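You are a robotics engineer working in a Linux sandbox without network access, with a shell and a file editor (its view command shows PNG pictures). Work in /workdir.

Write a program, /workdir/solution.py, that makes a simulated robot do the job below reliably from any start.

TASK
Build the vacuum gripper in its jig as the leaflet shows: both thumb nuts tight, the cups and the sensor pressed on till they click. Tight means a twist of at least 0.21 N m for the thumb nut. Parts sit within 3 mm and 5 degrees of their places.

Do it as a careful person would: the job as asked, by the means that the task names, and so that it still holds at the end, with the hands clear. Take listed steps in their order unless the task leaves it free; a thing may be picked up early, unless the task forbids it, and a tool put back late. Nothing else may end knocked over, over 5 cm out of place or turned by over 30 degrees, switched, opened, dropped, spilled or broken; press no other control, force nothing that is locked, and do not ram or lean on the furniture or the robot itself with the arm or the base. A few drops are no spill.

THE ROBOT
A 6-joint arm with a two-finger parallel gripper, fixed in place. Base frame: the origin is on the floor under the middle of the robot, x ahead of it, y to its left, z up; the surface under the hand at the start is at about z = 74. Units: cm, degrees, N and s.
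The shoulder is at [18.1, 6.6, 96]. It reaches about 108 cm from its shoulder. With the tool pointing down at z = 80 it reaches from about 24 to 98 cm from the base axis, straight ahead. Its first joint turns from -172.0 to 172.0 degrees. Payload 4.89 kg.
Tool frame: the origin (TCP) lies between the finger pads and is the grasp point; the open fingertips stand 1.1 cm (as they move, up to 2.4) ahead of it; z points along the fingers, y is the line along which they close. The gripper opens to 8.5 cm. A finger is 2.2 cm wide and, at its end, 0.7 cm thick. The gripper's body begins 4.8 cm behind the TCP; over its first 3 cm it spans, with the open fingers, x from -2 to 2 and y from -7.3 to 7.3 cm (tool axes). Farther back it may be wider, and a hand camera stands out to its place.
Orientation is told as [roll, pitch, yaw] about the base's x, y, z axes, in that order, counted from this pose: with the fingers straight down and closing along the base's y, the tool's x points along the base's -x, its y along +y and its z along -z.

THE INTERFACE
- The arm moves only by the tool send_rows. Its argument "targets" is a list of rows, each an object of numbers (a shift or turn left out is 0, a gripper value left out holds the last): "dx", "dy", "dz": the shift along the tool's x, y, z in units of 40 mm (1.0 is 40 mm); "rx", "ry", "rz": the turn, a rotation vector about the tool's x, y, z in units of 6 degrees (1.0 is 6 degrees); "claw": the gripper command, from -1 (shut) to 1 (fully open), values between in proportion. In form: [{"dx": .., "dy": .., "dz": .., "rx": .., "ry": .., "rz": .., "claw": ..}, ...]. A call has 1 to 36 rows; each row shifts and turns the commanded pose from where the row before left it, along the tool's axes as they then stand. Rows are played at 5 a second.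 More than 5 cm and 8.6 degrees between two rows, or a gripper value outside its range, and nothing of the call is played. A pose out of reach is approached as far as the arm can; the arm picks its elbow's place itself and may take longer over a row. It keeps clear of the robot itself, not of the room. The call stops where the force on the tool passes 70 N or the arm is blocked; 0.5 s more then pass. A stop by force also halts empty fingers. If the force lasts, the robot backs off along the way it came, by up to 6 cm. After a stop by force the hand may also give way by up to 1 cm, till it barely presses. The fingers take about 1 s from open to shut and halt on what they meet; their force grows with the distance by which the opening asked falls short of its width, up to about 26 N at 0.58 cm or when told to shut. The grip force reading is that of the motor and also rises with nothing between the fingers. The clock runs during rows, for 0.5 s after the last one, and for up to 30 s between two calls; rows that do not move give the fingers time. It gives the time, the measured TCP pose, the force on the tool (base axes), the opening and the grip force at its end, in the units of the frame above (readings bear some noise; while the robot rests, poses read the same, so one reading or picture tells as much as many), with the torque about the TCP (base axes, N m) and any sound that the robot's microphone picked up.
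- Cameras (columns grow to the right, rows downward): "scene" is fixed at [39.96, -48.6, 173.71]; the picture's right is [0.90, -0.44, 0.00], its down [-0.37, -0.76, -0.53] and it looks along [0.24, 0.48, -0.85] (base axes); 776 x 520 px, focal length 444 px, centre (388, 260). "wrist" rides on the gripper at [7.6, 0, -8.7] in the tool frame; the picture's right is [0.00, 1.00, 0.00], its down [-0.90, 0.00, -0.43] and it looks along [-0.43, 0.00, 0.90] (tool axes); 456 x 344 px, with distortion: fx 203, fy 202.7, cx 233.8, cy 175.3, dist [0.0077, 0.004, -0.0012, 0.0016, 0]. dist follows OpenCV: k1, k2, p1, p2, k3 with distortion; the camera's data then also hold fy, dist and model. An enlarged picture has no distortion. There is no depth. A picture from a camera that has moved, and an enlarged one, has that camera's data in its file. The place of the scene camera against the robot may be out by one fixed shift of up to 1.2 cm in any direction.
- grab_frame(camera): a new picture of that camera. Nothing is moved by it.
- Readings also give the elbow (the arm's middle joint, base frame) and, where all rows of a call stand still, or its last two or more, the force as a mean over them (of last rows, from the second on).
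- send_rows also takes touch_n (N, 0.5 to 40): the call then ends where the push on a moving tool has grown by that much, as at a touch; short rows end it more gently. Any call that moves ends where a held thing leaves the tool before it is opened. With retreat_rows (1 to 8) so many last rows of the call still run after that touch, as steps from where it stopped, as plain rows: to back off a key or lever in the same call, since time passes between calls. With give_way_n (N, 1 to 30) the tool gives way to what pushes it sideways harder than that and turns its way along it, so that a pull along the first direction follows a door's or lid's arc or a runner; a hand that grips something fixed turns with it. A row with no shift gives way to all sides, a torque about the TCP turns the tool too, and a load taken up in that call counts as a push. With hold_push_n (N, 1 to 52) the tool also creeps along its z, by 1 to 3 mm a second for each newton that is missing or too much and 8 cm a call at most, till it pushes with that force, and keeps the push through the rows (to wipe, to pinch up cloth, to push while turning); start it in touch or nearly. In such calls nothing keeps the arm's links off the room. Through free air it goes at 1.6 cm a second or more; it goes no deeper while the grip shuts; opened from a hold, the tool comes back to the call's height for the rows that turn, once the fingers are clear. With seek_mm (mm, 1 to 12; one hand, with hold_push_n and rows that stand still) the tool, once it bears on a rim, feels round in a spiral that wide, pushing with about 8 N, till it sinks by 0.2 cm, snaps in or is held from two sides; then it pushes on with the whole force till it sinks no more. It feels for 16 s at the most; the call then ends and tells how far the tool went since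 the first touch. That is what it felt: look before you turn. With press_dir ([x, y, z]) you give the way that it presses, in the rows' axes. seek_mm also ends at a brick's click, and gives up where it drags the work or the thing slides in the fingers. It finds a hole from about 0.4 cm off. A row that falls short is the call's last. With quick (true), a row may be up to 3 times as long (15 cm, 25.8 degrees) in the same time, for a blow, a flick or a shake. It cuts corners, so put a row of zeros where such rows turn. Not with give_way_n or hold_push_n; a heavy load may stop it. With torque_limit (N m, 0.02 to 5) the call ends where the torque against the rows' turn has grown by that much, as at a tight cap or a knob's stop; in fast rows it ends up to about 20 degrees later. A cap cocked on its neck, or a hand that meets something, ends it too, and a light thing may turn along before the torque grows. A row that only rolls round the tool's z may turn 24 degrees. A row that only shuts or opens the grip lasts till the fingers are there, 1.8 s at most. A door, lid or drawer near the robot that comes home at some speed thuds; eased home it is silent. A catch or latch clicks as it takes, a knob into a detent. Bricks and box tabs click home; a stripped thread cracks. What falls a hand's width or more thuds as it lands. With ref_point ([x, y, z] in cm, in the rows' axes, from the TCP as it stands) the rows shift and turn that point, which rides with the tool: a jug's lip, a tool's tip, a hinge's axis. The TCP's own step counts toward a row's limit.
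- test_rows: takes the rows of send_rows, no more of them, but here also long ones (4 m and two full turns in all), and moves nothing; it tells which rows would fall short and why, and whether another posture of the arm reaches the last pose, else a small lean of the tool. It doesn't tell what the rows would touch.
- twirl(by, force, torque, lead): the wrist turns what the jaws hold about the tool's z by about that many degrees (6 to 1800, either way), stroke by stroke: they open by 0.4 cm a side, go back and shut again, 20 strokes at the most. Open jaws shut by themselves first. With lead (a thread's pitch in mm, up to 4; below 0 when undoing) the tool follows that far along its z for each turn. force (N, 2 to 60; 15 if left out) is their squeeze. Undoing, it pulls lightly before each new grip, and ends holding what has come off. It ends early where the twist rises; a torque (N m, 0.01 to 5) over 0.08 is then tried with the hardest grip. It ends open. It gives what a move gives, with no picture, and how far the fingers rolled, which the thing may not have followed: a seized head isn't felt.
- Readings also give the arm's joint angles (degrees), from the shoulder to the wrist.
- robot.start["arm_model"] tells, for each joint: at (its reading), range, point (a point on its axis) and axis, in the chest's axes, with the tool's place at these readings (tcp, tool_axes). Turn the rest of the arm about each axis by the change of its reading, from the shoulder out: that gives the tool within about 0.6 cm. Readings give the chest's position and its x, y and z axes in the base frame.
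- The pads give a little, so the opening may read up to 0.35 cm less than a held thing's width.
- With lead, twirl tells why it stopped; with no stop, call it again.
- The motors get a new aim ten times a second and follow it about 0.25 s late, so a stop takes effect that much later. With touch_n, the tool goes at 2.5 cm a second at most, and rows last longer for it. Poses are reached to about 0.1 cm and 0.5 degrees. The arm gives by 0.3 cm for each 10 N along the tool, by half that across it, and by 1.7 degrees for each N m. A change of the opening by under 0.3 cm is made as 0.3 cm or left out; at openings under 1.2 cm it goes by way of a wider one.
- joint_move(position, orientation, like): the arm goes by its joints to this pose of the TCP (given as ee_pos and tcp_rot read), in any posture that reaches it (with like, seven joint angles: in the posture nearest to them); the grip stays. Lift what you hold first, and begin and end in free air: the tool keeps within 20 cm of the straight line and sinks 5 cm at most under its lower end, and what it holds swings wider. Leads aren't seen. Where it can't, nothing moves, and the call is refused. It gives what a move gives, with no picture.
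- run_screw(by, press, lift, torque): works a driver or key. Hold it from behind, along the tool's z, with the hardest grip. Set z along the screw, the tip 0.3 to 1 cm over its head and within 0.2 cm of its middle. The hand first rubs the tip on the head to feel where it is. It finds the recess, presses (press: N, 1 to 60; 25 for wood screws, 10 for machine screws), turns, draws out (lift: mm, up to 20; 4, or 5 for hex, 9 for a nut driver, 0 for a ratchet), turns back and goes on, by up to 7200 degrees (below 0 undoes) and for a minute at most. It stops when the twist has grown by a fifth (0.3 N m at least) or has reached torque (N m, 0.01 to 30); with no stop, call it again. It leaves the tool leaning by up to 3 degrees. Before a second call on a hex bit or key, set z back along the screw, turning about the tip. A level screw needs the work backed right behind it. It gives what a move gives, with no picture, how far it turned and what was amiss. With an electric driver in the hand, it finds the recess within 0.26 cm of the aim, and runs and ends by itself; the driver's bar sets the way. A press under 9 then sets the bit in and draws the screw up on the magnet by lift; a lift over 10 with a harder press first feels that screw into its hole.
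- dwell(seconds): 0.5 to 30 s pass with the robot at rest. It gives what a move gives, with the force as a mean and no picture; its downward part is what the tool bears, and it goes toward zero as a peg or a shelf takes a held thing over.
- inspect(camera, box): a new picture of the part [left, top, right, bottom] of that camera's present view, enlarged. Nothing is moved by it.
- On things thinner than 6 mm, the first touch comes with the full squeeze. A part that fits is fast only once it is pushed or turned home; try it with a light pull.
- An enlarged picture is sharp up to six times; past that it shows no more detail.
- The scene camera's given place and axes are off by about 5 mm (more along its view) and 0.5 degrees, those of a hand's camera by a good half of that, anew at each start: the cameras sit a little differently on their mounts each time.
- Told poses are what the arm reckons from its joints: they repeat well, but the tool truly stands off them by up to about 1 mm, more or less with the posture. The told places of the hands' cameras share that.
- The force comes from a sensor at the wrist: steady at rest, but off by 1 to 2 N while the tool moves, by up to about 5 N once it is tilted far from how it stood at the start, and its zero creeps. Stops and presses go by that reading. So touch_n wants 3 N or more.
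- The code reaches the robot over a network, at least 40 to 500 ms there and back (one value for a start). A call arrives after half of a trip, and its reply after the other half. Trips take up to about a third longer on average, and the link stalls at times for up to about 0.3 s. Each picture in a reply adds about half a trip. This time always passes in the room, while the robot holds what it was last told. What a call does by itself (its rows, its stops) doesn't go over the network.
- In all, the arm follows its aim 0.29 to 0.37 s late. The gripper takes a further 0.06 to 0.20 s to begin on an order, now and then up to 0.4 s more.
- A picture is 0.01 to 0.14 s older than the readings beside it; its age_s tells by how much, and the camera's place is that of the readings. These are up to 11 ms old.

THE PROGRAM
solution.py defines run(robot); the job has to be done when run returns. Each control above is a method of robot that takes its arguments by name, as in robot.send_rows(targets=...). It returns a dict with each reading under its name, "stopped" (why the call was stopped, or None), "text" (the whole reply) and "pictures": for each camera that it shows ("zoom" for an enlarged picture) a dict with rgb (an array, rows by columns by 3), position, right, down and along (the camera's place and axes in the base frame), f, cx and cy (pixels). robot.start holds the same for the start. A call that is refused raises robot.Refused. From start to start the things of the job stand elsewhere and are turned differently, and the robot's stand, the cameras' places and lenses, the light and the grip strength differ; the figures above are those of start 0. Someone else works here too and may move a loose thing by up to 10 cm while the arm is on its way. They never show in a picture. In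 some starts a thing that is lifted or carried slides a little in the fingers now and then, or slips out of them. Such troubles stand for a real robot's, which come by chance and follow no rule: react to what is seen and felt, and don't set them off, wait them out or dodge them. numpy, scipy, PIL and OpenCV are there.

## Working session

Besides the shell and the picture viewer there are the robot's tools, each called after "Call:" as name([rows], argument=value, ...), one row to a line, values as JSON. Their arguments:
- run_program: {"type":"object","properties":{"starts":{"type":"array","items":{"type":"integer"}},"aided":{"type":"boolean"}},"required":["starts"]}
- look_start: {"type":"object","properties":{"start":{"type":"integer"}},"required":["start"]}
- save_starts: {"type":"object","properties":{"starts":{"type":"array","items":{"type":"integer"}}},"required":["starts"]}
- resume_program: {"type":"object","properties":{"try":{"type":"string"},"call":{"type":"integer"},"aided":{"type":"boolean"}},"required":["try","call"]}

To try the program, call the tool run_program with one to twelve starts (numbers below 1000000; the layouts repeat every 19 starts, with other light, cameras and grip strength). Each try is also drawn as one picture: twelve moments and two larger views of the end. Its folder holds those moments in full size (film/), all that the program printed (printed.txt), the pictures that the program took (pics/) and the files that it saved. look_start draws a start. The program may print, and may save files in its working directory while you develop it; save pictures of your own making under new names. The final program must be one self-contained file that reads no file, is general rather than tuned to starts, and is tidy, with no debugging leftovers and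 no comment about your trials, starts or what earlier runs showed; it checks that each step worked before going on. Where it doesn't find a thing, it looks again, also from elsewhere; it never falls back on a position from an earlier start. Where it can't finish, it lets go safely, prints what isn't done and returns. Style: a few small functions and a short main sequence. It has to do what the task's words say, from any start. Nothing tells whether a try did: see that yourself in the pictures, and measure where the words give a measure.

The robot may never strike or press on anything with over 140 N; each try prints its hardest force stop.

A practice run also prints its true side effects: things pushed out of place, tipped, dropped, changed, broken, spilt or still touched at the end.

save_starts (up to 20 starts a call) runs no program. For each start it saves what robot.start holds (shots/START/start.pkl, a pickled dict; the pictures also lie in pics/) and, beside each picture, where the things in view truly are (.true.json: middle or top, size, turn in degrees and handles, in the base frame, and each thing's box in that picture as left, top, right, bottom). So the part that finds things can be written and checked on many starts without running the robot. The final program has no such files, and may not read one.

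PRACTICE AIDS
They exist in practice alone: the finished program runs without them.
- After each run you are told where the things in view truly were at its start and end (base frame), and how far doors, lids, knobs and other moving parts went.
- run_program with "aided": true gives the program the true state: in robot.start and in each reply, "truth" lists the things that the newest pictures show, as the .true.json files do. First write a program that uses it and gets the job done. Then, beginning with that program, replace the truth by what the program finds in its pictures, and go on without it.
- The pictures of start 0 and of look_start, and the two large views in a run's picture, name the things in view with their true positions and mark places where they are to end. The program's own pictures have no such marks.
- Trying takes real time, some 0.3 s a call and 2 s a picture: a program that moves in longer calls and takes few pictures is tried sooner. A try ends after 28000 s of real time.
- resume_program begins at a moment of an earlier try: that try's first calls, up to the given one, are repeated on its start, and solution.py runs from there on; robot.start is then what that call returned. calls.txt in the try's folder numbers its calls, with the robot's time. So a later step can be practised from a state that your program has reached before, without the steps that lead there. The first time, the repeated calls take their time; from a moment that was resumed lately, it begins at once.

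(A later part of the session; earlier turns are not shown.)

```bash
cd /workdir && cat dev/p1_shapes.py dev/p2_vision.py
```

```text
"""Builds the vacuum gripper in its jig.

Lengths are in cm and angles in degrees. A pose is a 4x4 matrix in the base frame. A part's own frame
has its origin under the middle of its foot, x along its length and z up.
"""
import contextlib
import copy
import functools
import itertools
from collections import namedtuple

import cv2
import numpy as np
from scipy.spatial.transform import Rotation

inv, norm = np.linalg.inv, np.linalg.norm


# ---------------------------------------------------------------- poses and shapes

def shift(x=0.0, y=0.0, z=0.0):
    pose = np.eye(4)
    pose[:3, 3] = x, y, z
    return pose


def turn(x=0.0, y=0.0, z=0.0):
    """The turn by a rotation vector."""
    pose = np.eye(4)
    pose[:3, :3] = Rotation.from_rotvec([x, y, z], degrees=True).as_matrix()
    return pose


def rotvec(pose):
    return Rotation.from_matrix(pose[:3, :3]).as_rotvec(degrees=True)


def apply(pose, points):
    return np.asarray(points, float) @ pose[:3, :3].T + pose[:3, 3]


def heading(pose):
    return np.degrees(np.arctan2(pose[1, 0], pose[0, 0]))


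def tilt(pose):
    return np.degrees(np.arccos(np.clip(pose[2, 2], -1, 1)))


def righting(pose):
    """The least turn that stands the pose upright."""
    axis = np.cross(pose[:3, 2], [0, 0, 1])
    return turn(*axis / max(norm(axis), 1e-9) * tilt(pose))


def wrap(angle, period=360):
    return (angle + period / 2) % period - period / 2


def box(x, y, z0, z1, length, width, edges='tbv'):
    """A solid; edges names those that show in a picture: t(op), b(ottom), v(ertical)."""
    return (x, y, z0, z1, length / 2, width / 2, 0), edges


def rod(x, z0, z1, radius, edges='tbv', y=0):
    return (x, y, z0, z1, 0, 0, radius), edges


def ring(x, z, radius, y=0):
    """A circle that shows but has no bulk, such as the rim of a hole."""
    return rod(x, z, z, radius, 't', y)


def pair(make, *places):
    return [make(side * x) for x in places for side in (-1, 1)]


def rim(solid, spacing):
    """Points all round a solid's ground plan, the first one again at the end."""
    x, y, _, _, hx, hy, r = solid
    if r:
        angles = np.linspace(0, 2 * np.pi, 4 * int(np.clip(1.6 * r / spacing, 4, 12)) + 1)
        return np.c_[x + r * np.cos(angles), y + r * np.sin(angles)]
    corners = np.array([[-hx, -hy], [hx, -hy], [hx, hy], [-hx, hy], [-hx, -hy]]) + [x, y]
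    return np.vstack([line(a, b, spacing)[:-1] for a, b in zip(corners, corners[1:])] + [corners[0]])


def line(a, b, spacing):
    return np.linspace(a, b, int(norm(np.subtract(a, b)) / spacing) + 2)


def at_levels(plan, levels):
    return np.vstack([np.c_[plan, np.full(len(plan), z)] for z in levels])


class Shape:
    """Upright boxes and rods."""

    def __init__(self, pieces):
        self.pieces = pieces
        self.solids = np.array([solid for solid, _ in pieces if solid[3] > solid[2]], float)
        self.hulls = [at_levels(rim(s, .4 if s[6] else 99), s[2:4]) for s in self.solids]
        self.wires = np.vstack([at_levels(rim(s, .7), s[2:4]) for s in self.solids] +
                               [at_levels(rim(s, 99), line(s[2], s[3], .7)) for s in self.solids])
        low, high = self.wires.min(0), self.wires.max(0)
        self.corners = np.array(list(itertools.product(*zip(low, high))))
        self.middle, self.size = (low + high) / 2, high - low

    def distance(self, points):
        """How far each point is outside the shape; negative inside."""
        s, p = self.solids, points[..., None, :]
        qx, qy = abs(p[..., 0] - s[:, 0]) - s[:, 4], abs(p[..., 1] - s[:, 1]) - s[:, 5]
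        flat = np.hypot(qx.clip(0), qy.clip(0)) + np.maximum(qx, qy).clip(max=0) - s[:, 6]
        return np.maximum(flat, np.maximum(s[:, 2] - p[..., 2], p[..., 2] - s[:, 3])).min(-1)

    def edges(self, eye, spacing):
        """Points on the edges and on the outline as seen from the eye, and their tangents."""
        lines = []
        for solid, which in self.pieces:
            x, y, z0, z1, _, _, r = solid
            lines += [at_levels(rim(solid, spacing), [z]) for z, letter in ((z1, 't'), (z0, 'b')) if letter in which]
            posts = rim(solid, 99)[:4]
            if r:
                aside = np.arccos(min(1, r / np.hypot(eye[0] - x, eye[1] - y)))
                angles = np.arctan2(eye[1] - y, eye[0] - x) + np.array([-aside, aside])
                posts = np.c_[x + r * np.cos(angles), y + r * np.sin(angles)]
            lines += [line((*post, z0), (*post, z1), spacing) for post in posts if 'v' in which]
        starts, ends = np.vstack([points[:-1] for points in lines]), np.vstack([points[1:] for points in lines])
        return (starts + ends) / 2, (ends - starts) / norm(ends - starts, axis=1)[:, None]


STUD, BORE, STEMS = 3.4, 1.7, (-12, -8.2, 8.2, 12)
CARTRIDGE = [rod(0, .1, 2.96, .6, 'bv'), ring(0, 3.1, .5), rod(0, 0, 3.1, .48, '')]
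SENSOR_CAP = rod(0, 2.43, 3.05, .85, 'tv')
NEST = [box(0, 0, .84, 1.97, 13.15, 7.97), ring(0, 1.97, 2.25), *pair(lambda x: box(x, 0, .84, 6.25, 1.55, 2.75), 10.08),
        *pair(lambda x: box(x, 0, 1.97, 2.57, 1.35, 4.07, 't'), 5.655), *pair(lambda x: ring(x, 2.68, .464), 5.73),
        *[piece for x in (-3.615, 3.615) for side in (-1, 1) for piece in
          (box(x, side * 3.21, 1.97, 2.57, 2.02, 1.255, 't'), ring(x, 2.68, .464, side * 3.286))]]
SHAPES = {name: Shape(pieces) for name, pieces in dict(
    jig=[box(0, 0, 0, .84, 28.8, 10.9, 't'), *NEST],
    nest=NEST,
    racks=[box(-27.5, -3.4, 0, 1.2, 16, 3), box(-27.5, -3.4, 0, .7, 18.6, 1.5),
           box(-27.5, 3.7, 0, 1.2, 16.8, 3.4), box(-27.5, 3.7, 0, .7, 19.4, 1.5)],
    rests=[box(-20.5, -11, 0, .4, 10, 1.2), *pair(lambda x: box(x - 20.5, -11, 0, 1, .8, 4.5), 5),
           box(36.5, 4, 0, .4, 5.6, 1.2), *pair(lambda x: box(x + 36.5, 4, 0, 1, .8, 6.2), 2.8)],
    leaflet=[box(14.85, 0, -.3, 0, 29.7, 42, 't')],
    flange=[rod(0, 0, 1, 2.2, ''), box(0, 0, 1, 2.38, 9.6, 4.8),
            *pair(lambda x: rod(x, 2.38, 8.85, .4, 'bv'), STUD), *pair(lambda x: ring(x, 9, .3), STUD)],
    studs=pair(lambda x: rod(x, 2.38, 9, .4), STUD),
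    gasket=[box(0, 0, 0, .3, 9.58, 4.78, 'tb'), box(0, 0, .3, .3, 4.43, 1.4, 't'),
            *pair(lambda x: ring(x, .3, .472), STUD)],
    manifold=[box(0, 0, 0, 2.6, 9.57, 4.76), *pair(lambda x: box(x, 0, .7, 1.9, 1.1, 1.2, ''), 5.35),
              ring(0, 2.6, .65), *pair(lambda x: ring(x, 2.6, .65), BORE), *pair(lambda x: ring(x, 2.6, .478), STUD)],
    ejector=CARTRIDGE,
    filter=CARTRIDGE,
    beam=[box(0, 0, 0, 1.2, 27, 3.6), ring(0, 1.2, .65), *pair(lambda x: ring(x, 1.2, .65), BORE),
          *pair(lambda x: ring(x, 1.2, .425), STUD), *[ring(x, 1.2, .82) for x in STEMS]],
    stem=[rod(0, .03, .86, .795), rod(0, .86, 3.2, .6, 'bv'), rod(0, 3.2, 3.6, .5, 't'),
          rod(0, 3.6, 4.2, .4, 'v'), ring(0, 4.35, .3)],
    keeper=[box(0, 0, 0, .6, 27, 2.8), ring(0, .6, .475), *pair(lambda x: ring(x, .6, .425), STUD),
            *[ring(x, .6, .64) for x in STEMS]],
    nut=[rod(0, 0, .4, .8, 'bv'), ring(0, 0, .43), rod(0, .45, 1.43, 1.38), ring(0, 1.5, .43)],
    cup=[rod(0, 0, 1, .9, 'bv'), rod(0, 1.3, 1.5, 1.3, 'b'), rod(0, 1, 2.4, 1.05, ''), rod(0, 2.35, 2.4, 1.4, 't')],
    sensor=[rod(0, 0, .55, .45, ''), rod(0, .55, 2.43, .9), SENSOR_CAP],
    sensor_cap=[SENSOR_CAP],
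).items()}

# The leaflet's steps. x: the place along the jig; z: the height of the part's foot over the table when it is home;
# entry: how far above home the part first meets the others.
Step = namedtuple('Step', 'kind x z entry')
STEPS = [Step('flange', 0, 1.0, 1.1), Step('gasket', 0, 3.4, 6.6), Step('manifold', 0, 3.7, 6.3),
         Step('ejector', -BORE, 4.3, 2.0), Step('filter', 0, 4.3, 2.0), Step('ejector', BORE, 4.3, 2.0),
         Step('beam', 0, 6.3, 3.7), *[Step('stem', x, 6.6, .9) for x in STEMS], Step('keeper', 0, 7.5, 3.45),
         Step('nut', -STUD, 8.1, 1.9), Step('nut', STUD, 8.1, 1.9), *[Step('cup', x, 10.2, .75) for x in STEMS],
         Step('sensor', 0, 7.6, .5)]


@functools.lru_cache
def stack_shape(count):
    """The parts of the first so many steps, put together."""
    return Shape([((x + step.x, y, z0 + step.z, z1 + step.z, *rest), edges) for step in STEPS[:count]
                  for (x, y, z0, z1, *rest), edges in SHAPES[step.kind].pieces])


class Thing:
    def __init__(self, kind, pose, shape=None):
        self.kind, self.pose, self.shape, self.merit = kind, pose, shape or SHAPES[kind], 0

    @property
    def wires(self):
        return apply(self.pose, self.shape.wires)

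    @property
    def middle(self):
        return apply(self.pose, self.shape.middle)

    @property
    def corners(self):
        return apply(self.pose, self.shape.corners)

    def distance(self, points):
        return self.shape.distance(apply(inv(self.pose), points))

    def nearest(self, points, enough):
        """The least distance of the points, up to enough."""
        corners = self.corners
        near = ((points > corners.min(0) - enough) & (points < corners.max(0) + enough)).all(-1)
        return self.distance(points[near]).min(initial=enough)


def clearance(thing, others, enough=2.0):
    """The least gap between the thing and the others, up to enough; negative where they overlap."""
    wires, least = thing.wires, enough
    low, high = wires.min(0) - enough, wires.max(0) + enough
    for other in others:
        corners = other.corners
        if (corners.max(0) > low).all() and (corners.min(0) < high).all():
            least = min(least, other.nearest(wires, enough), thing.nearest(other.wires, enough))
    return least


def is_round(kind):
    return SHAPES[kind].size[0] < 4


def is_long(kind):
    return SHAPES[kind].size[0] > 20


def resting(kind, rotation, spot):
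    """The thing so turned, with its middle over the spot and its lowest point level with it."""
    thing = Thing(kind, rotation)
    thing.pose = shift(*(spot - np.r_[thing.middle[:2], thing.wires[:, 2].min()])) @ rotation
    return thing


# ---------------------------------------------------------------- the hand

DOWN = turn(y=180)
WIDE = 8.5


def finger_tip(opening):
    """How far the fingertips stand ahead of the TCP: they swing forward as they shut."""
    return min(np.sqrt(5.72 ** 2 - (opening / 2 - .47) ** 2) - 3.22, 2.42)


@functools.lru_cache
def hand_shape(opening):
    tip, half = finger_tip(opening), opening / 2
    pieces = [box(0, 0, -10.5, -4.8, 4, 8.6), rod(0, -30, -10.3, 4.2), box(-4.2, 0, -12.3, -8.4, 2.6, 4),
              box(7, 0, -12.5, -8.4, 5.6, 2.8)]
    for side in (-1, 1):
        pieces += [box(0, side * (half + .37), tip - 3.8, tip, 2.2, .74),
                   box(0, side * (half + .7), tip - 3.8, tip - .6, 1.4, 1.4),
                   box(0, side * (half + 1.5), tip - 6, tip - 3.8, 3, 3),
                   box(0, side * (half / 2 + 2.9), -9.5, tip - 5.5, 3.6, 4.9)]
    return Shape(pieces)


def hand_at(pose, opening):
    return Thing('hand', pose, hand_shape(round(opening, 1)))


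# ---------------------------------------------------------------- measuring in pictures

def camera_pose(picture):
    pose = shift(*picture['position'])
    pose[:3, :3] = Rotation.from_matrix(np.c_[picture['right'], picture['down'], picture['along']]).as_matrix()
    return pose


class Camera:
    def __init__(self, pose, f, centre, size):
        self.pose, self.f, self.centre, self.size = pose, f, centre, np.array(size)

    @property
    def eye(self):
        return self.pose[:3, 3]

    def project(self, points):
        q = apply(inv(self.pose), points)
        return q[..., :2] / q[..., 2:].clip(.1) * self.f + self.centre

    def on_level(self, pixels, z):
        """Where the pixels' lines of sight meet a level plane."""
        rays = ((pixels - self.centre) / self.f) @ self.pose[:3, :2].T + self.pose[:3, 2]
        return self.eye + rays * (z - self.eye[2]) / rays[..., 2:].clip(max=-.1)

    def inside(self, pixels, margin=3):
        return ((pixels > margin) & (pixels < self.size - margin - 1)).all(-1)

    def scale(self, thing):
        """Pixels to the cm at the thing."""
        return self.f / norm(thing.middle - self.eye)

    def silhouette(self, things, grow=0):
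        mask = np.zeros(self.size[::-1], np.uint8)
        for thing in things:
            for hull in thing.shape.hulls:
                hull = apply(thing.pose, hull)
                hull = hull[(hull - self.eye) @ self.pose[:3, 2] > .5]
                if len(hull):
                    pixels = cv2.convexHull(np.round(self.project(hull) * 8).astype(np.int32))
                    cv2.fillConvexPoly(mask, pixels, 1, shift=3)
        return cv2.dilate(mask, np.ones((2 * grow + 1,) * 2)) > 0


class View(Camera):
    """An undistorted picture, and the hand that shows in it; told is the camera's pose before its correction."""

    def __init__(self, picture, told, correction, hand):
        self.told, self.hand = told, hand
        self.image = cv2.GaussianBlur(picture['rgb'].astype(np.float32), (0, 0), .8)
        centre = np.array([picture['cx'], picture['cy']]) - .5
        super().__init__(self.told @ correction, picture['f'], centre, self.image.shape[1::-1])

    def colours(self, pixels):
        pixels = pixels.astype(np.float32)
        return cv2.remap(self.image, pixels[..., 0], pixels[..., 1], cv2.INTER_CUBIC, borderMode=cv2.BORDER_REPLICATE)

    def hidden(self, points, things, margin):
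        """Which points have one of the things between them and the camera."""
        rays = self.eye - points
        steps = points[:, None] + rays[:, None] * np.geomspace(.004, .75, 48)[:, None]
        hidden = np.zeros(steps.shape[:2], bool)
        for thing in things:
            corners = thing.corners
            near = ((steps > corners.min(0) - .2) & (steps < corners.max(0) + .2)).all(-1)
            hidden[near] |= thing.distance(steps[near]) < margin
        return hidden.any(1)

    def outline(self, thing, others):
        """The thing's visible edge points, their pixels and their normals in the picture."""
        spacing = np.clip(8 / self.scale(thing), .1, .4)
        points, tangents = thing.shape.edges(apply(inv(thing.pose), self.eye), spacing)
        points, ahead = apply(thing.pose, points), apply(thing.pose, points + .01 * tangents)
        keep = self.inside(self.project(points))
        keep[keep] = ~self.hidden(points[keep], [thing], -.012)
        keep[keep] = ~self.hidden(points[keep], [self.hand], .08) & ~self.hidden(points[keep], others, -.012)
        pixels = self.project(points[keep])
        along = self.project(ahead[keep]) - pixels
        return points[keep], pixels, np.c_[-along[:, 1], along[:, 0]] / norm(along, axis=1)[:, None].clip(1e-9)

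    def contrast(self, pixels, normals, reach):
        """The colour gradient across each edge point, in half pixels from -reach to reach."""
        steps = np.arange(-reach - .5, reach + .6, .5)
        across = pixels[:, None] + normals[:, None] * steps[:, None]
        profile = sum(self.colours(across + side * normals[:, None, ::-1] * [-1, 1]) for side in (-1, 0, 1)) / 3
        return norm(profile[:, 2:] - profile[:, :-2], axis=2)

    def offsets(self, pixels, normals, reach):
        """How many pixels the nearest strong edge is off along each normal, and a weight for it."""
        g = self.contrast(pixels, normals, reach + .5)
        steps = np.arange(-reach, reach + .1, .5)
        before, at, after = g[:, :-2], g[:, 1:-1], g[:, 2:]
        score = np.sqrt(at) * (at > before) * (at >= after) * np.exp(-(steps / reach) ** 2)
        best = np.arange(len(g)), score.argmax(1)
        before, at, after = before[best], at[best], after[best]
        fine = .25 * np.clip((before - after) / (before - 2 * at + after - 1e-6), -1, 1)
        return steps[best[1]] + fine, np.clip((at - 1.5) / 6, 0, 1) * (score[best] > 0)


def edge_equations(view, thing, others, reach):
    """Weighted equations for a small motion (shift, turn about its middle) of the thing, and for one of the camera."""
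    points, pixels, normals = view.outline(thing, others)
    if not len(points):
        return np.zeros((0, 6)), np.zeros((0, 6)), np.zeros(0), np.zeros(0)
    q = apply(inv(view.pose), points)
    scale = view.f / q[:, 2].mean()
    reach = max(2, round(reach * scale))
    offsets, weights = view.offsets(pixels, normals, reach)
    slope = np.c_[normals, -(normals * q[:, :2]).sum(1) / q[:, 2]] * view.f / q[:, 2:]
    world = slope @ view.pose[:3, :3].T
    own = np.c_[world, np.radians(np.cross(points - thing.middle, world))]
    return own / scale, -np.c_[slope, np.radians(np.cross(q, slope))] / scale, offsets / scale, weights


def all_equations(views, thing, others, reach):
    return map(np.concatenate, zip(*[edge_equations(view, thing, others, reach) for view in views]))


def solve(rows, offsets, weights, tolerance, moved, spread):
    """A robust least-squares step; spread tells how far each unknown is expected to move in all."""
    step = np.zeros(rows.shape[1])
    for _ in range(6):
        w = weights / (1 + ((offsets - rows @ step) / tolerance) ** 2) / (4 * tolerance) ** 2
        step = np.linalg.solve(rows.T @ (rows * w[:, None]) + np.diag(spread ** -2.0),
                               rows.T @ (w * offsets) - moved / spread ** 2)
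    return step


def nudge(thing, step):
    middle = thing.middle
    thing.pose = shift(*(middle + step[:3])) @ turn(*step[3:]) @ shift(*-middle) @ thing.pose


def fit(views, thing, spread, others=(), reach=.3, axes=np.eye(4)):
    """Moves the thing till its edges lie on those of the pictures; returns the share of them that do.

    spread is the expected error of its shift and turn about the given axes."""
    basis, moved = np.kron(np.eye(2), axes[:3, :3]), np.zeros(6)
    for span in np.geomspace(reach, .04, 6):
        rows, _, offsets, weights = all_equations(views, thing, others, span)
        step = solve(rows @ basis, offsets, weights, span / 4, moved, np.array(spread, float))
        nudge(thing, basis @ step)
        moved += step
    return support(views, thing, others)


def fit_again(views, thing, moves, spread, others=(), reach=.3, axes=np.eye(4)):
    """Fits the thing; unless it fits well, does so also after each of the moves and keeps a clearly better fit."""
    guesses = [copy.copy(thing) for _ in moves]
    first = best = fit(views, thing, spread, others, reach, axes)
    for guess, move in zip(guesses if first < .88 else (), moves):
        nudge(guess, np.kron(np.eye(2), axes[:3, :3]) @ move)
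        share = fit(views, guess, spread, others, reach, axes)
        if share > max(best, first + .08):
            thing.pose, best = guess.pose, share
    return best


def shifts(direction, distances):
    return [np.r_[np.multiply(direction, distance), 0, 0, 0] for distance in distances]


def support(views, thing, others=()):
    _, _, offsets, weights = all_equations(views, thing, others, .12)
    limit = max(.04, 1.2 / min(view.scale(thing) for view in views))
    return float((weights * (abs(offsets) < limit)).sum() / max(len(offsets), 20))
```

```bash
cd /workdir && cat dev/p3_find.py
```

```text
# ---------------------------------------------------------------- finding things in pictures

# Each paint's ranges of log(red / green), log(blue / green) and log(green / the table's green).
PAINTS = dict(table=(-9, -.33, -.42, -.02, -9, 9), violet=(-.42, .3, .5, 9, -9, 9), navy=(-9, -.42, .35, 9, -9, 9),
              sky=(-1.2, -.28, .1, .55, -.9, 9), grey=(-.3, .25, -.25, .25, -.55, 9), black=(-.45, .3, -.3, .3, -9, -.35),
              red=(.6, 9, -.45, .6, -9, 9), orange=(.38, 1.3, -9, -.4, -9, 9), yellow=(-.2, .35, -9, -.5, -9, 9),
              brass=(-9, .4, -9, -.45, -9, 9))
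PAINT_OF = dict(keeper='red', manifold='navy', beam='grey', flange='grey', gasket='black', sensor='orange',
                cup='sky', stem='brass', ejector='yellow', filter='grey', nut='black')
# For each fixture and part that is built in, the parts that cannot be told from it by their paint.
LOOKS_LIKE = dict(jig='flange filter beam', nest='manifold filter', racks='gasket filter nut', rests='filter nut',
                  flange='filter beam nut', studs='filter beam sensor', gasket='nut', manifold='cup',
                  ejector='filter stem', filter='beam', stem='sensor')
UNKNOWN = .4


def paints(view):
    """A mask for each paint."""
    logs = np.log(view.image.clip(0) + 3)
    red, blue, light = logs[..., 0] - logs[..., 1], logs[..., 2] - logs[..., 1], logs[..., 1]
    green = (red < -.4) & (blue > -.5) & (blue < .05)
    if green.any():
        blue, light = blue - np.median(blue[green]) - .2, light - np.median(light[green])
    masks = {name: (red > a) & (red < b) & (blue > c) & (blue < d) & (light > e) & (light < f)
             for name, (a, b, c, d, e, f) in PAINTS.items()}
    masks['mirror'] = masks['table'] & (light < -.6)
    return masks


def paint_mask(masks, kind):
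    """Where a part of the kind may show: the sensor has a steel body, and a nut's gloss mirrors the table."""
    return masks[PAINT_OF[kind]] | masks[dict(sensor='grey', nut='mirror').get(kind, PAINT_OF[kind])]


def blobs(mask, least):
    """The patches of at least so many pixels, the largest first, each as its pixels."""
    count, labels, stats, _ = cv2.connectedComponentsWithStats(mask.astype(np.uint8))
    order = sorted(range(1, count), key=lambda i: -stats[i, cv2.CC_STAT_AREA])
    return [np.argwhere(labels == i)[:, ::-1] for i in order if stats[i, cv2.CC_STAT_AREA] >= least]


def match(view, mask, guesses, span, shown=None):
    """Slides each guess by up to span to where it, or its piece that is shown, covers the mask best; the best first."""
    middle, size = guesses[0].middle, guesses[0].shape.size
    scale = np.clip(14 / size[1], 2.5, 9)
    slide = int(span * scale) + 1
    half = int((.6 * norm(size) + size[2] / 2 + .5) * scale) + slide
    above = Camera(shift(*view.eye) @ turn(x=180), scale * (view.eye[2] - middle[2]), 0, (2 * half + 1,) * 2)
    above.centre = half - above.project(middle)
    pixels = view.project(above.on_level(np.dstack(np.indices(above.size)[::-1]), middle[2])).astype(np.float32)
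    plan = cv2.remap(mask.astype(np.float32), pixels[..., 0], pixels[..., 1], cv2.INTER_LINEAR, borderValue=UNKNOWN)
    for guess in guesses:
        inside = above.silhouette([Thing(shown or guess.kind, guess.pose)])[slide:-slide, slide:-slide].astype(np.float32)
        border = cv2.dilate(inside, np.ones((5, 5))) - inside
        scores = cv2.matchTemplate(plan, inside / (inside.sum() + 1) - border / (border.sum() + 1), cv2.TM_CCORR)
        _, guess.merit, _, (column, row) = cv2.minMaxLoc(scores)
        guess.pose = shift((column - slide) / scale, (slide - row) / scale) @ guess.pose
    return sorted(guesses, key=lambda guess: -guess.merit)


def postures(kind):
    """The ways that a part may rest: for each a list of its turns, and how much less likely it is than upright."""
    if is_round(kind):
        lying = [turn(z=yaw) @ turn(y=dict(stem=95, cup=88).get(kind, 90)) for yaw in range(0, 360, 15)]
        return [([np.eye(4)], 0), (lying, .1)] + [([turn(x=180)], .08)] * (kind in ('cup', 'nut', 'sensor'))
    rolls = (0, -33, 33, 90) if kind == 'keeper' else (0,)
    step = 3 if is_long(kind) else 5
    return [([turn(z=yaw) @ turn(x=roll) for yaw in range(0, 180, step)], .1 * bool(roll)) for roll in rolls]


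def lift_onto(view, thing, solids):
    """Slides the thing up its line of sight till it is no longer sunk in what stands there."""
    ray = view.eye - thing.middle
    if clearance(thing, solids, .1) < -min(thing.shape.size[2] / 8, .2):
        while clearance(thing, solids, .1) < -.02:
            thing.pose = shift(*(ray * .1 / ray[2])) @ thing.pose


def level_seen(view, pixel, level, solids):
    """The height at which the pixel's line of sight first meets one of the solids, or else the table."""
    points = line(view.eye, view.on_level(pixel, level), .1)
    met = np.any([thing.distance(points) < 0 for thing in solids], axis=0)
    return points[met, 2].max(initial=level)


def fit_propped(views, part, level, others):
    """Tries whether a part that fits badly lies aslant or on something; returns by how much it then fits better."""
    sight, before = views[0].eye - part.middle, support(views, part, others)
    angles = (0,) if is_round(part.kind) else (0, -15, 15, -35, 35)
    tilts = {(0, 0, 0, *part.pose[:3, axis] * angle * (1, .6)[axis]) for axis in (0, 1) for angle in angles}
    lifts = shifts(sight / sight[2], np.arange(level - part.wires[:, 2].min(), 7, 1.2 if is_round(part.kind) else 2))
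    guess, spread = copy.copy(part), [.5, .5, 1, 10, 10, 5]
    if before < .75 and sum(len(view.outline(part, others)[0]) for view in views) > 40:
        fit_again(views, guess, [lift + turned for lift in lifts for turned in tilts], spread, others, .5)
        after = fit(views, guess, spread, others)
        if after > max(.6, before + .12) and guess.wires[:, 2].min() > level - .5:
            part.pose = guess.pose
            return after - before
    return 0


def covers(view, part, pixels):
    """Which of the pixels the part accounts for."""
    return view.silhouette([part], int(.25 * view.scale(part)) + 1)[pixels[:, 1], pixels[:, 0]]


def identify(view, mask, kind, pixels, level, fixed):
    """The part of this kind that explains a patch best."""
    size, solids = SHAPES[kind].size, [thing for thing in fixed if thing.kind != 'leaflet']
    top = level_seen(view, pixels.mean(0), level, solids)
    best = Thing(kind, np.eye(4))
    levels = [level] + [z for z in (top, top + 5)[:2 - is_round(kind)] if top > level + 1.5 and z < view.eye[2] - 10]
    pieces = (kind, 'sensor_cap') if kind == 'sensor' and top > level else (kind,)
    for z, (turns, doubt), shown in itertools.product(levels, postures(kind), pieces):
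        patch = view.on_level(pixels, z + min(size) / 2)
        spot, span = np.r_[patch.mean(0)[:2], z], np.clip(np.ptp(patch, axis=0).max() / 2, size[0] / 3 + 1.5, 11)
        parts = match(view, mask, [resting(kind, rotation, spot) for rotation in turns], span, shown)
        for part in parts[:6 if is_round(kind) else 1]:
            if part.merit > max(.4, best.merit - 1 + doubt):
                lift_onto(view, part, solids)
                part.merit += fit([view], part, [.3, .3, .01, .01, .01, 6], fixed, .4) - doubt
                part.merit -= .3 * (1 - covers(view, part, pixels).mean())
                best = max(best, part, key=lambda part: part.merit)
    if best.merit > .6 and not is_round(kind):
        best.merit += fit_propped([view], best, level, fixed)
    return best


def camouflage(view, kind, fixed, grow, beyond):
    """Where a part of the kind could not be told from the hand or from what is fixed there, the jig first."""
    studs = [Thing('studs', thing.pose) for thing in fixed if thing.kind == 'flange']
    for thing in (fixed[0], Thing('nest', fixed[0].pose), *fixed[1:], *studs, view.hand):
        alike = thing.kind in (kind, 'leaflet', 'hand') or kind in LOOKS_LIKE.get(thing.kind, '')
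        beyond = beyond | view.silhouette([thing], grow) if alike else beyond & ~view.silhouette([thing])
    return beyond


def detect(view, level, fixed, kinds):
    """What may be loose parts of these kinds in a picture; level is the table's height, fixed all else that may show."""
    masks, scale = paints(view), view.f / (view.eye[2] - level)
    grow, table = int(.25 * scale) + 1, np.zeros(view.size[::-1], np.uint8)
    patches = blobs(masks['table'], 1000)
    if patches:
        cv2.fillConvexPoly(table, cv2.convexHull(np.vstack(patches).astype(np.int32)), 1)
    found = []
    for kind in filter(kinds.__contains__, PAINT_OF):
        unknown = camouflage(view, kind, fixed, grow, table == 0)
        unknown |= view.silhouette([part for part in found if part.kind != 'stem'], grow)
        mask = np.where(unknown, UNKNOWN, masks[PAINT_OF[kind]] | paint_mask(masks, kind) & ~view.silhouette(fixed))
        least = (.12 if kind in ('sensor', 'nut') else .25) * min(SHAPES[kind].size[:2].prod(), 30) * scale ** 2
        for pixels in blobs(masks[PAINT_OF[kind]] & ~unknown, least):
            while len(pixels) > least:
                part = identify(view, mask, kind, pixels, level, fixed)
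                left = pixels[~covers(view, part, pixels)]
                if part.merit < 1.05 or len(pixels) - len(left) < least:
                    break
                part.merit += min(scale, 25) / 100
                found.append(part)
                pixels, mask[view.silhouette([part], grow)] = left, UNKNOWN
    return found


def are_rivals(part, other):
    """Whether two findings fill the same space. A flat part may well lie on a round one."""
    if is_round(part.kind) != is_round(other.kind) and min(part.merit, other.merit) > 1.5:
        return False
    return other.distance(part.middle) < .4 or norm(other.middle - part.middle) < 1 or clearance(part, [other], .1) < -.1


def merge(known, found):
    """Of rival findings, keeps the best seen."""
    kept = []
    for part in sorted(known + found, key=lambda part: -part.merit):
        if not any(are_rivals(part, other) for other in kept):
            kept.append(part)
    return kept


def is_gone(view, part):
    """Whether the picture shows bare table where the part was."""
    if not view.inside(view.project(part.middle)):
        return False
    shadow, masks = view.silhouette([part]), paints(view)
    paint = masks[PAINT_OF[part.kind]][view.silhouette([part], int(.3 * view.scale(part)) + 1)]
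    return (masks['table'] & ~masks['mirror'])[shadow].mean() > .55 and paint.sum() < .3 * shadow.sum()


def shows_paint(view, part, others):
    """How well the part's paint fills its top and sides in the picture."""
    points = apply(part.pose, np.vstack([at_levels(rim(solid, .3), line(*solid[2:4], .2)) for solid in part.shape.solids]))
    points = points + (part.middle - points) * .12
    points = points[view.inside(view.project(points))]
    points = points[~view.hidden(points, [view.hand, *others], 0)]
    columns, rows = view.project(points).astype(int).T
    return paint_mask(paints(view), part.kind)[rows, columns].sum() / (len(points) + 1)


def is_upside_down(view, cartridge):
    """A cartridge's two dark O-rings lie near its foot."""
    eye = apply(inv(cartridge.pose), view.eye)
    angles = np.arctan2(eye[1], eye[0]) + np.linspace(-.7, .7, 9)
    levels = np.arange(.3, 1.45, .04)
    dips = []
    for z in (levels, 3.1 - levels):
        points = apply(cartridge.pose, at_levels(.6 * np.c_[np.cos(angles), np.sin(angles)], z))
        green = np.median(view.colours(view.project(points).reshape(len(z), -1, 2))[..., 1], axis=1)
        dips.append(1 - green.min() / np.median(green))
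    return dips[1] > max(.25, 2 * dips[0])


def find_jig(view, level):
    masks = paints(view)
    for pixels in blobs(cv2.morphologyEx(masks['violet'].astype(np.uint8), cv2.MORPH_CLOSE, np.ones((3, 3))), 300)[:3]:
        spot = view.on_level(pixels.mean(0), level + 2) - [0, 0, 2]
        jig = match(view, ~masks['table'], [resting('jig', turn(z=yaw), spot) for yaw in range(45, 136, 3)], 3)[0]
        if fit([view], jig, [1, 1, .01, .01, .01, 3], reach=.5) > .6:
            return jig


def offsets_alone(view, jig, others):
    """How far the jig's edge points are off in one view, found by fitting the whole jig to that view alone."""
    nest = match(view, paints(view)['violet'], [Thing('nest', jig.pose)], 3)[0]
    alone = Thing('jig', nest.pose)
    fit([view], alone, [1, 1, .8, .01, .01, 2], others, .6)
    motion = np.r_[alone.middle - jig.middle, rotvec(alone.pose @ inv(jig.pose))]
    return edge_equations(view, jig, others, .1)[0] @ motion


def fit_camera(views, jig, others, correction):
    """Fits the jig's pose and the camera's true seat on its mount to several views; returns the correction."""
    spread, moved = np.array([3, 3, 1, .001, .001, 10, .3, .3, .3, .5, .5, .5]), np.zeros(12)
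    for span in (1, *np.geomspace(.4, .05, 9)):
        own, camera, offsets, weights = all_equations(views, jig, others, span)
        if not moved.any():
            offsets = np.concatenate([offsets_alone(view, jig, others) for view in views])
        step = solve(np.c_[own, camera], offsets, weights, span / 4, moved, spread)
        nudge(jig, step[:6])
        correction = correction @ shift(*step[6:9]) @ turn(*step[9:])
        moved += step
        for view in views:
            view.pose = view.told @ correction
    return correction


def find_leaflet(views, jig):
    """The leaflet leans back behind the jig; its outline is sought against the table, without its print."""
    blanks = [copy.copy(view) for view in views]
    for view in blanks:
        view.image = cv2.GaussianBlur(np.dstack([paints(view)['table'].astype(np.float32) * 50] * 3), (0, 0), 1)
    guesses = [Thing('leaflet', jig.pose @ shift(x, y) @ turn(z=-90) @ turn(y=-61))
               for x in (-10, -5, 0, 5, 10) for y in (-16, -21)]
    return max(guesses, key=lambda guess: fit(blanks, guess, [4, 4, .01, .01, .01, 8], reach=4))
```

```bash
cd /workdir && n=$(grep -n '^> do nut' runs/025_start91/log.txt | head -1 | cut -d: -f1); sed -n "$n,+130p" runs/025_start91/log.txt | cut -c1-330
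```

```text
sed: -e expression #1, char 1: unknown command: ','
```

```bash
cd /workdir && grep -n '> do' runs/025_start91/log.txt | sed -n 11,17p; n=$(grep -n '> do *nut' runs/025_start91/log.txt | head -1 | cut -d: -f1); sed -n "$n,+130p" runs/025_start91/log.txt | cut -c1-330
```

```text
518:> do  stem@12 t402 r497
558:> do  keeper@0 t432 r541
602:> do  nut@-3.4 t468 r608
654:> do  nut@3.4 t614 r888
725:> do  cup@-12 t836 r1235
768:> do  cup@-8.2 t871 r1273
809:> do  cup@8.2 t906 r1316
> do  nut@-3.4 t468 r608
 < plan_grasp G(64.96 4.49 76.67|0.0 -0.0 -0.0) o4.1 True s1.20
 < plan_grasp G(97.19 28.71 76.66|0.0 -12.0 -0.0) o4.1 False s0.00
 > examine  nut(64.96 4.49 73.95|0.0 -0.0 0.0) m1.96 0.00 t468 r609
  . 282 (67.01 4.54 87.49|-0.2 -0.1 0.0) F[ 0.  -0.4  0.4] w3.96 t472.2 
  update d137 + nut(64.84 4.48 73.95|0.0 -0.0 0.0) m2.07 - 
 < examine nut(64.84 4.48 73.95|0.0 -0.0 0.0) m2.07 
 < plan_grasp G(64.84 4.48 76.67|0.0 -0.0 -0.0) o4.1 True s1.20
 > take  nut(64.84 4.48 73.95|0.0 -0.0 0.0) m2.07  t472 r614
  < plan_grasp G(64.84 4.48 76.67|0.0 -0.0 -0.0) o4.1 True s1.20
  . 284 (64.82 4.54 79.82|0.2 -0.2 0.1) F[ 0.2 -0.3 -0.4] w3.96 t474.1 
  fit measure nut 0.89 d [-0.01  0.01 -0.01] [-0. -0. -0.] (64.83 4.49 73.94|-0.0 -0.0 -0.0) d138
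  < plan_grasp G(64.83 4.49 76.66|-0.0 -0.0 0.0) o4.1 True s1.20
  . 286 (64.75 4.50 79.86|-0.1 0.2 -0.4) F[ 0.3 -0.4  0.5] w3.96 t475.6 
  . 287 (64.92 4.54 76.70|-0.1 0.1 0.1) F[0.3 0.4 0.8] w3.96 t477.7 
  . 288 (64.92 4.54 76.69|-0.1 0.1 0.1) F[0.  0.5 1. ] w2.72 t479.1 
  fit sight_load nut 0.82 d [ 0. -0.  0.] [ 0. -0.  0.] (64.83 4.53 73.94|-0.1 -0.0 0.0) d139
  . 290 (64.87 4.53 78.66|-0.1 0.2 0.1) F[ 0.1  0.1 -0.9] w2.72 t480.7 
 < take True
 > line_up  nut@-3.4 t481 r625
  . 291 (66.09 -6.49 78.69|-0.2 -0.3 91.3) F[0.2 0.3 0.1] w2.72 t484.3 
  . 292 (77.15 -6.18 88.66|0.1 0.1 91.3) F[0.3 0.2 0.1] w2.72 t486.8 
  fit sight_load nut 0.75 d [-0.01 -0.    0.03] [0.  0.1 0. ] (77.15 -6.25 85.88|0.1 0.1 91.3) d140
  fit sight_stack stack 0.63 d [-0.02 -0.    0.  ] [-0. -0.  0.] (77.01 -2.91 73.95|0.0 0.0 91.4) d141
  . 294 (76.99 -6.35 87.10|0.1 0.1 91.3) F[-0.2  0.2 -0.1] w2.72 t489.6 
  . 295 (77.15 -6.17 87.01|0.1 0.1 91.3) F[-0.2  0.2 -0.1] w2.72 t490.6 
  . 296 (77.09 -6.24 87.10|-0.2 -0.3 91.8) F[-0.7  0.   0.7] w2.72 t491.7 
  . 297 (77.10 -6.24 87.11|0.1 0.2 91.3) F[0.3 0.  0.1] w2.72 t492.7 
 > lower  nut@-3.4 t493 r645
  < height 2.28
  . 298 (77.02 -6.25 85.53|0.1 0.1 91.2) F[-1.9  0.3  1. ] w2.68 t494.7 
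  < height 0.70
  < height 0.70
  < height 0.70
 . 299 (77.10 -6.31 85.51|0.1 0.1 91.2) F[-0.2 -0.2  0.3] w3.92 t496.1 
 > screw_down  nut(77.02 -6.32 82.85|0.0 0.0 0.0) m0.00 t496 r653
  . 300 (77.01 -6.24 85.55|0.1 0.1 91.2) F[ 0.3 -0.6  0.6] w3.92 t497.1 
  . 301 (77.02 -6.42 85.54|-0.2 -0.3 91.7) F[0.5 0.3 0.6] w3.92 t498.1 
  . 302 (77.00 -6.24 85.63|0.1 0.1 91.2) F[ 0.7 -0.1 -0.2] w3.92 t499.2 
  . 303 (77.09 -6.28 85.53|0.1 0.1 91.2) F[0.1 0.1 0.6] w3.92 t500.2 
  . 304 (76.97 -6.40 85.59|-0.2 0.4 91.7) F[ 0.2 -0.2  0.3] w3.92 t501.2 
  . 305 (76.99 -6.33 85.25|0.4 0.2 -167.6) F[ 0.4 -0.5  1. ] w4.12 t570.6 ['fingers rolled: 1160.0', 'strokes: 7']
  . 306 (76.97 -6.32 85.26|0.1 -0.2 -0.1) F[ 0.2 -0.2  0. ] w3.92 t596.9 ['fingers rolled: 58.0', 'strokes: 2', 'stopped: the twist at the wrist rose to the torque asked for']
  . 307 (76.97 -6.34 85.25|0.0 -0.2 -20.5) F[0.2 0.4 0.2] w3.92 t609.9 ['fingers rolled: 13.0', 'strokes: 2', 'stopped: the twist at the wrist rose to the torque asked for']
  . 308 (76.95 -6.33 89.23|-0.0 -0.3 -20.5) F[-0.4  0.1  0.2] w3.92 t611.4 
 < screw_down False
 > seen_at_seat  nut@-3.4 True t611 r884
  . 309 (77.11 -5.85 91.02|-0.3 -0.1 -90.0) F[ 0.5  0.2 -0.6] w3.92 t614.0 
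  fit sight_stack stack 0.61 d [-0.04 -0.06 -0.  ] [ 0.  -0.  -1.3] (76.98 -2.97 73.95|0.0 0.0 90.0) d142
  fit seen_at_seat nut 0.89 d [-0.06  0.01  0.14] [-0. -0. -0.] (76.92 -6.36 82.19|-0.0 0.0 90.0) d143
  < shows_paint 0.87
 < seen_at_seat nut(76.92 -6.36 82.19|-0.0 0.0 90.0) m0.00
> do  nut@3.4 t614 r888
 < plan_grasp G(97.19 28.71 76.66|0.0 -12.0 -0.0) o4.1 False s0.00
 > examine  nut(97.49 28.71 73.95|-0.0 -0.0 0.0) m1.96 0.00 t614 r888
  . 311 (96.00 27.67 87.58|4.9 -15.3 -0.7) F[-0.3  0.6  0.8] w3.92 t618.8 
  update d144 + nut(97.32 28.70 73.95|0.0 -0.0 -0.0) m2.02 - 
 < examine nut(97.32 28.70 73.95|0.0 -0.0 -0.0) m2.02 
 < plan_grasp G(97.02 28.70 76.66|0.0 -12.0 -0.0) o4.1 False s0.00
 > take  nut(97.32 28.70 73.95|0.0 -0.0 -0.0) m2.02  t619 r892
  < plan_grasp G(97.02 28.70 76.66|0.0 -12.0 -0.0) o4.1 False s0.00
  . 313 (96.37 28.71 79.79|0.3 -12.2 -0.2) F[-0.7  0.   0.3] w4.24 t620.9 
  fit measure nut 0.84 d [ 0.01  0.02 -0.  ] [0. 0. 0.] (97.33 28.72 73.95|0.0 0.0 0.0) d145
  < plan_grasp G(97.03 28.72 76.66|0.0 -12.0 -0.0) o4.1 False s-0.00
  . 315 (96.39 28.69 79.80|-0.1 -11.9 0.4) F[-0.2 -0.2  0.6] w4.20 t622.8 
  . 316 (96.98 28.73 76.69|-0.1 -11.8 -0.1) F[-0.1 -0.3  0.7] w4.20 t624.9 
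  . 317 (96.98 28.72 76.68|-0.1 -11.9 -0.1) F[-0.3 -0.3  0.7] w2.80 t626.6 
  fit sight_load nut 0.73 d [-0.    0.01  0.01] [ 0.1  0.1 -0. ] (97.33 28.72 73.94|-0.2 0.1 -0.0) d146
  . 319 (96.97 28.71 78.63|-0.1 -11.8 -0.1) F[-0.5  0.8  0.7] w2.80 t628.2 
 < take False
 > put_down  t628 r903
   < plan_grasp G(63.94 29.05 76.67|-0.0 -0.0 0.0) o4.1 True s1.20
  < plan_rest (63.59 29.04 76.69|179.9 12.0 179.9)
  . 320 (63.56 29.15 78.61|0.1 -12.3 -0.1) F[-0.2 -0.5  1.1] w2.80 t632.4 
  . 321 (63.60 29.01 76.70|0.1 -12.3 -0.1) F[0.1 0.  1.4] w2.80 t634.8 ['stopped in row 7: TOUCH']
  . 322 (63.61 29.00 76.71|0.4 -11.9 -0.2) F[-0.1 -0.1  0.8] w4.00 t636.2 
  . 323 (62.93 29.01 79.88|0.4 -11.9 -0.2) F[-0.8  0.2  0.5] w4.00 t637.6 
 < plan_grasp G(63.97 29.02 76.68|-0.0 -0.0 0.0) o4.1 True s1.20
 > examine  nut(63.97 29.02 73.96|-0.0 -0.3 0.0) m1.70 0.00 t638 r915
  . 324 (65.90 29.08 87.50|-0.2 -0.0 -0.1) F[-0.5 -0.3 -0.2] w4.00 t639.2 
  update d147 + nut(64.02 28.99 73.95|0.0 -0.0 -0.0) m2.10 - 
 < examine nut(64.02 28.99 73.95|0.0 -0.0 -0.0) m2.10 
 < plan_grasp G(64.02 28.99 76.67|0.0 -0.0 -0.0) o4.1 True s1.20
 > take  nut(64.02 28.99 73.95|0.0 -0.0 -0.0) m2.10  t639 r918
  < plan_grasp G(64.02 28.99 76.67|0.0 -0.0 -0.0) o4.1 True s1.20
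  . 326 (63.99 29.01 79.83|-0.2 -0.0 -0.1) F[0.1 0.6 0.6] w4.00 t641.2 
  fit measure nut 0.91 d [-0.01  0.03 -0.  ] [-0.  0. -0.] (64.01 29.02 73.94|-0.0 0.0 -0.0) d148
  < plan_grasp G(64.01 29.02 76.66|-0.0 -0.0 0.0) o4.1 True s1.20
  . 328 (63.99 29.00 79.83|-0.2 -0.0 -0.1) F[0.  0.4 0.7] w4.00 t642.8 
  . 329 (64.01 28.98 76.66|0.5 0.1 -0.1) F[-0.3  0.2  0.8] w4.00 t644.9 
  . 330 (64.07 29.07 76.69|0.5 0.1 0.4) F[-0.2  0.7  1.1] w2.80 t646.3 
  fit sight_load nut 0.84 d [-0.01  0.    0.  ] [0. 0. 0.] (64.02 29.10 73.94|0.5 0.0 0.0) d149
  . 332 (64.04 29.02 78.63|0.5 0.1 0.4) F[ 0.   0.2 -0.7] w2.80 t647.9 
 < take True
 > line_up  nut@3.4 t648 r931
  . 333 (65.83 0.43 78.83|0.0 0.5 89.9) F[-0.2  1.   0.1] w2.80 t651.7 
  . 334 (77.03 0.52 88.64|-0.1 0.1 89.9) F[-0.1  0.3  0.3] w2.80 t654.2 
  fit sight_load nut 0.80 d [-0.02  0.    0.02] [0.  0.1 0. ] (77.03 0.48 85.87|-0.1 0.1 89.9) d150
  fit sight_stack stack 0.61 d [ 0.02 -0.02 -0.  ] [0.  0.  0.2] (77.00 -2.99 73.95|0.0 0.0 90.3) d151
  . 336 (76.97 0.42 87.15|0.2 -0.2 90.4) F[-0.1  0.1  0.2] w2.80 t657.3 
 > lower  nut@3.4 t657 r946
  < height 2.33
  . 337 (76.96 0.45 85.52|0.2 -0.2 90.4) F[-0.9  1.4  2.7] w2.80 t659.3 
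  < height 0.70
  < height 0.70
  < height 0.70
 . 338 (76.95 0.46 85.51|0.2 -0.3 90.4) F[-0.1  0.5  0.9] w4.00 t660.5 
 > screw_down  nut(76.95 0.43 82.85|0.0 0.0 0.0) m0.00 t660 r953
  . 339 (76.97 0.36 85.52|-0.1 0.1 90.4) F[-0.3  0.2  0.7] w4.00 t661.5 
  . 340 (76.94 0.48 85.63|-0.2 0.1 90.4) F[-0.6  0.  -0.2] w4.00 t662.6 
  . 341 (76.92 0.43 85.49|0.2 -0.2 89.9) F[-0.3 -0.1  0.5] w4.00 t663.6 
  . 342 (76.99 0.50 85.23|0.8 -0.3 -159.7) F[-0.1  0.7  0.1] w4.20 t730.8 ['fingers rolled: 1150.0', 'strokes: 7']
  . 343 (77.01 0.47 84.91|0.0 -0.7 -159.2) F[-0.1  0.1  0.1] w4.20 t794.3 ['fingers rolled: 900.0', 'strokes: 6']
  . 344 (76.98 0.46 84.91|-0.6 -0.5 -97.9) F[0.5 0.4 0. ] w4.24 t820.4 ['fingers rolled: 140.0', 'strokes: 3', 'stopped: the twist at the wrist rose to the torque asked for']
  . 345 (76.98 0.47 84.92|-0.4 -0.5 -104.9) F[0.1 0.3 0.4] w3.92 t833.0 ['fingers rolled: 0.0', 'strokes: 2', 'stopped: the twist at the wrist rose to the torque asked for']
  . 346 (77.00 0.47 88.92|-0.4 -0.5 -104.9) F[0.4 0.1 0.2] w3.92 t834.5 
 < screw_down True
 > seen_at_seat  nut@3.4 True t834 r1232
  . 347 (77.01 0.79 91.05|-0.2 -0.1 -90.2) F[0.2 0.1 0.1] w3.92 t835.7 
  fit sight_stack stack 0.79 d [-0.03  0.05 -0.  ] [-0.   0.  -0.2] (76.97 -2.94 73.95|0.0 0.0 90.1) d152
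  fit seen_at_seat nut 0.94 d [ 0.   -0.04 -0.09] [ 0.  0. -0.] (76.97 0.42 81.96|0.0 -0.0 90.1) d153
  < shows_paint 0.84
 < seen_at_seat nut(76.97 0.42 81.96|0.0 -0.0 90.1) m0.00
> do  cup@-12 t836 r1235
 < plan_grasp G(51.77 -22.01 77.27|-0.0 -0.0 0.0) o4.0 True s1.20
 < plan_grasp G(59.07 -43.77 77.27|0.0 -0.0 -0.0) o4.0 True s1.20
 < plan_grasp G(67.53 -31.31 77.27|0.0 -0.0 -30.0) o4.0 True s1.17
 < plan_grasp G(67.21 -25.81 77.27|-0.0 -0.0 -30.0) o4.0 True s1.17
 > examine  cup(51.77 -22.01 73.95|-0.0 0.0 -0.0) m2.00 0.00 t836 r1236
  . 349 (53.74 -22.07 87.75|0.5 -0.2 0.1) F[1.  0.5 0. ] w3.92 t841.3 
  update d154 + cup(51.70 -21.89 73.95|0.0 0.0 0.0) m2.14 - 
```

```bash
cd /workdir && ls runs/025_start91 | grep -v '^d[0-9]' ; ls runs/025_start91/film; tail -30 runs/025_start91/printed.txt | cut -c1-400; cat dev/mont.py; python3 dev/mont.py 2 1 1 runs/025_start91/d141* runs/025_start91/d143* runs/025_start91/d151* runs/025_start91/d153*
```

```text
calls.txt
film
film.png
log.txt
pics
printed.txt
solution.py
state00.pkl
state01.pkl
state02.pkl
state03.pkl
state04.pkl
state05.pkl
state06.pkl
state07.pkl
state08.pkl
state09.pkl
state10.pkl
state11.pkl
state12.pkl
state13.pkl
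state14.pkl
state15.pkl
state16.pkl
state17.pkl
state18.pkl
00_0s.png
01_25s.png
02_92s.png
03_121s.png
04_155s.png
05_196s.png
06_274s.png
07_339s.png
08_419s.png
09_571s.png
10_889s.png
11_1016s.png
The gripper is built.
import sys,cv2,numpy as np
def mont(files,out,cols=3,scale=1.0,gamma=1.0,label=True):
    ims=[]
    for f in files:
        im=cv2.imread(f) if isinstance(f,str) else f
        if gamma!=1: im=((im/255.)**gamma*255).astype(np.uint8)
        im=cv2.resize(im,None,fx=scale,fy=scale,interpolation=cv2.INTER_CUBIC if scale>1 else cv2.INTER_AREA)
        if isinstance(f,str) and label: cv2.putText(im,f.split('/')[-1][:-4],(4,16),0,.5,(0,0,255),1)
        ims.append(im)
    h=max(i.shape[0] for i in ims);w=max(i.shape[1] for i in ims)
    cols=min(cols,len(ims));rows=-(-len(ims)//cols)
    M=np.zeros((rows*h,cols*w,3),np.uint8)
    for k,i in enumerate(ims): M[k//cols*h:k//cols*h+i.shape[0],k%cols*w:k%cols*w+i.shape[1]]=i
    cv2.imwrite(out,M)
if __name__=='__main__':
    mont(sys.argv[4:],'tmp/v.png',int(sys.argv[1]),float(sys.argv[2]),float(sys.argv[3]))
```

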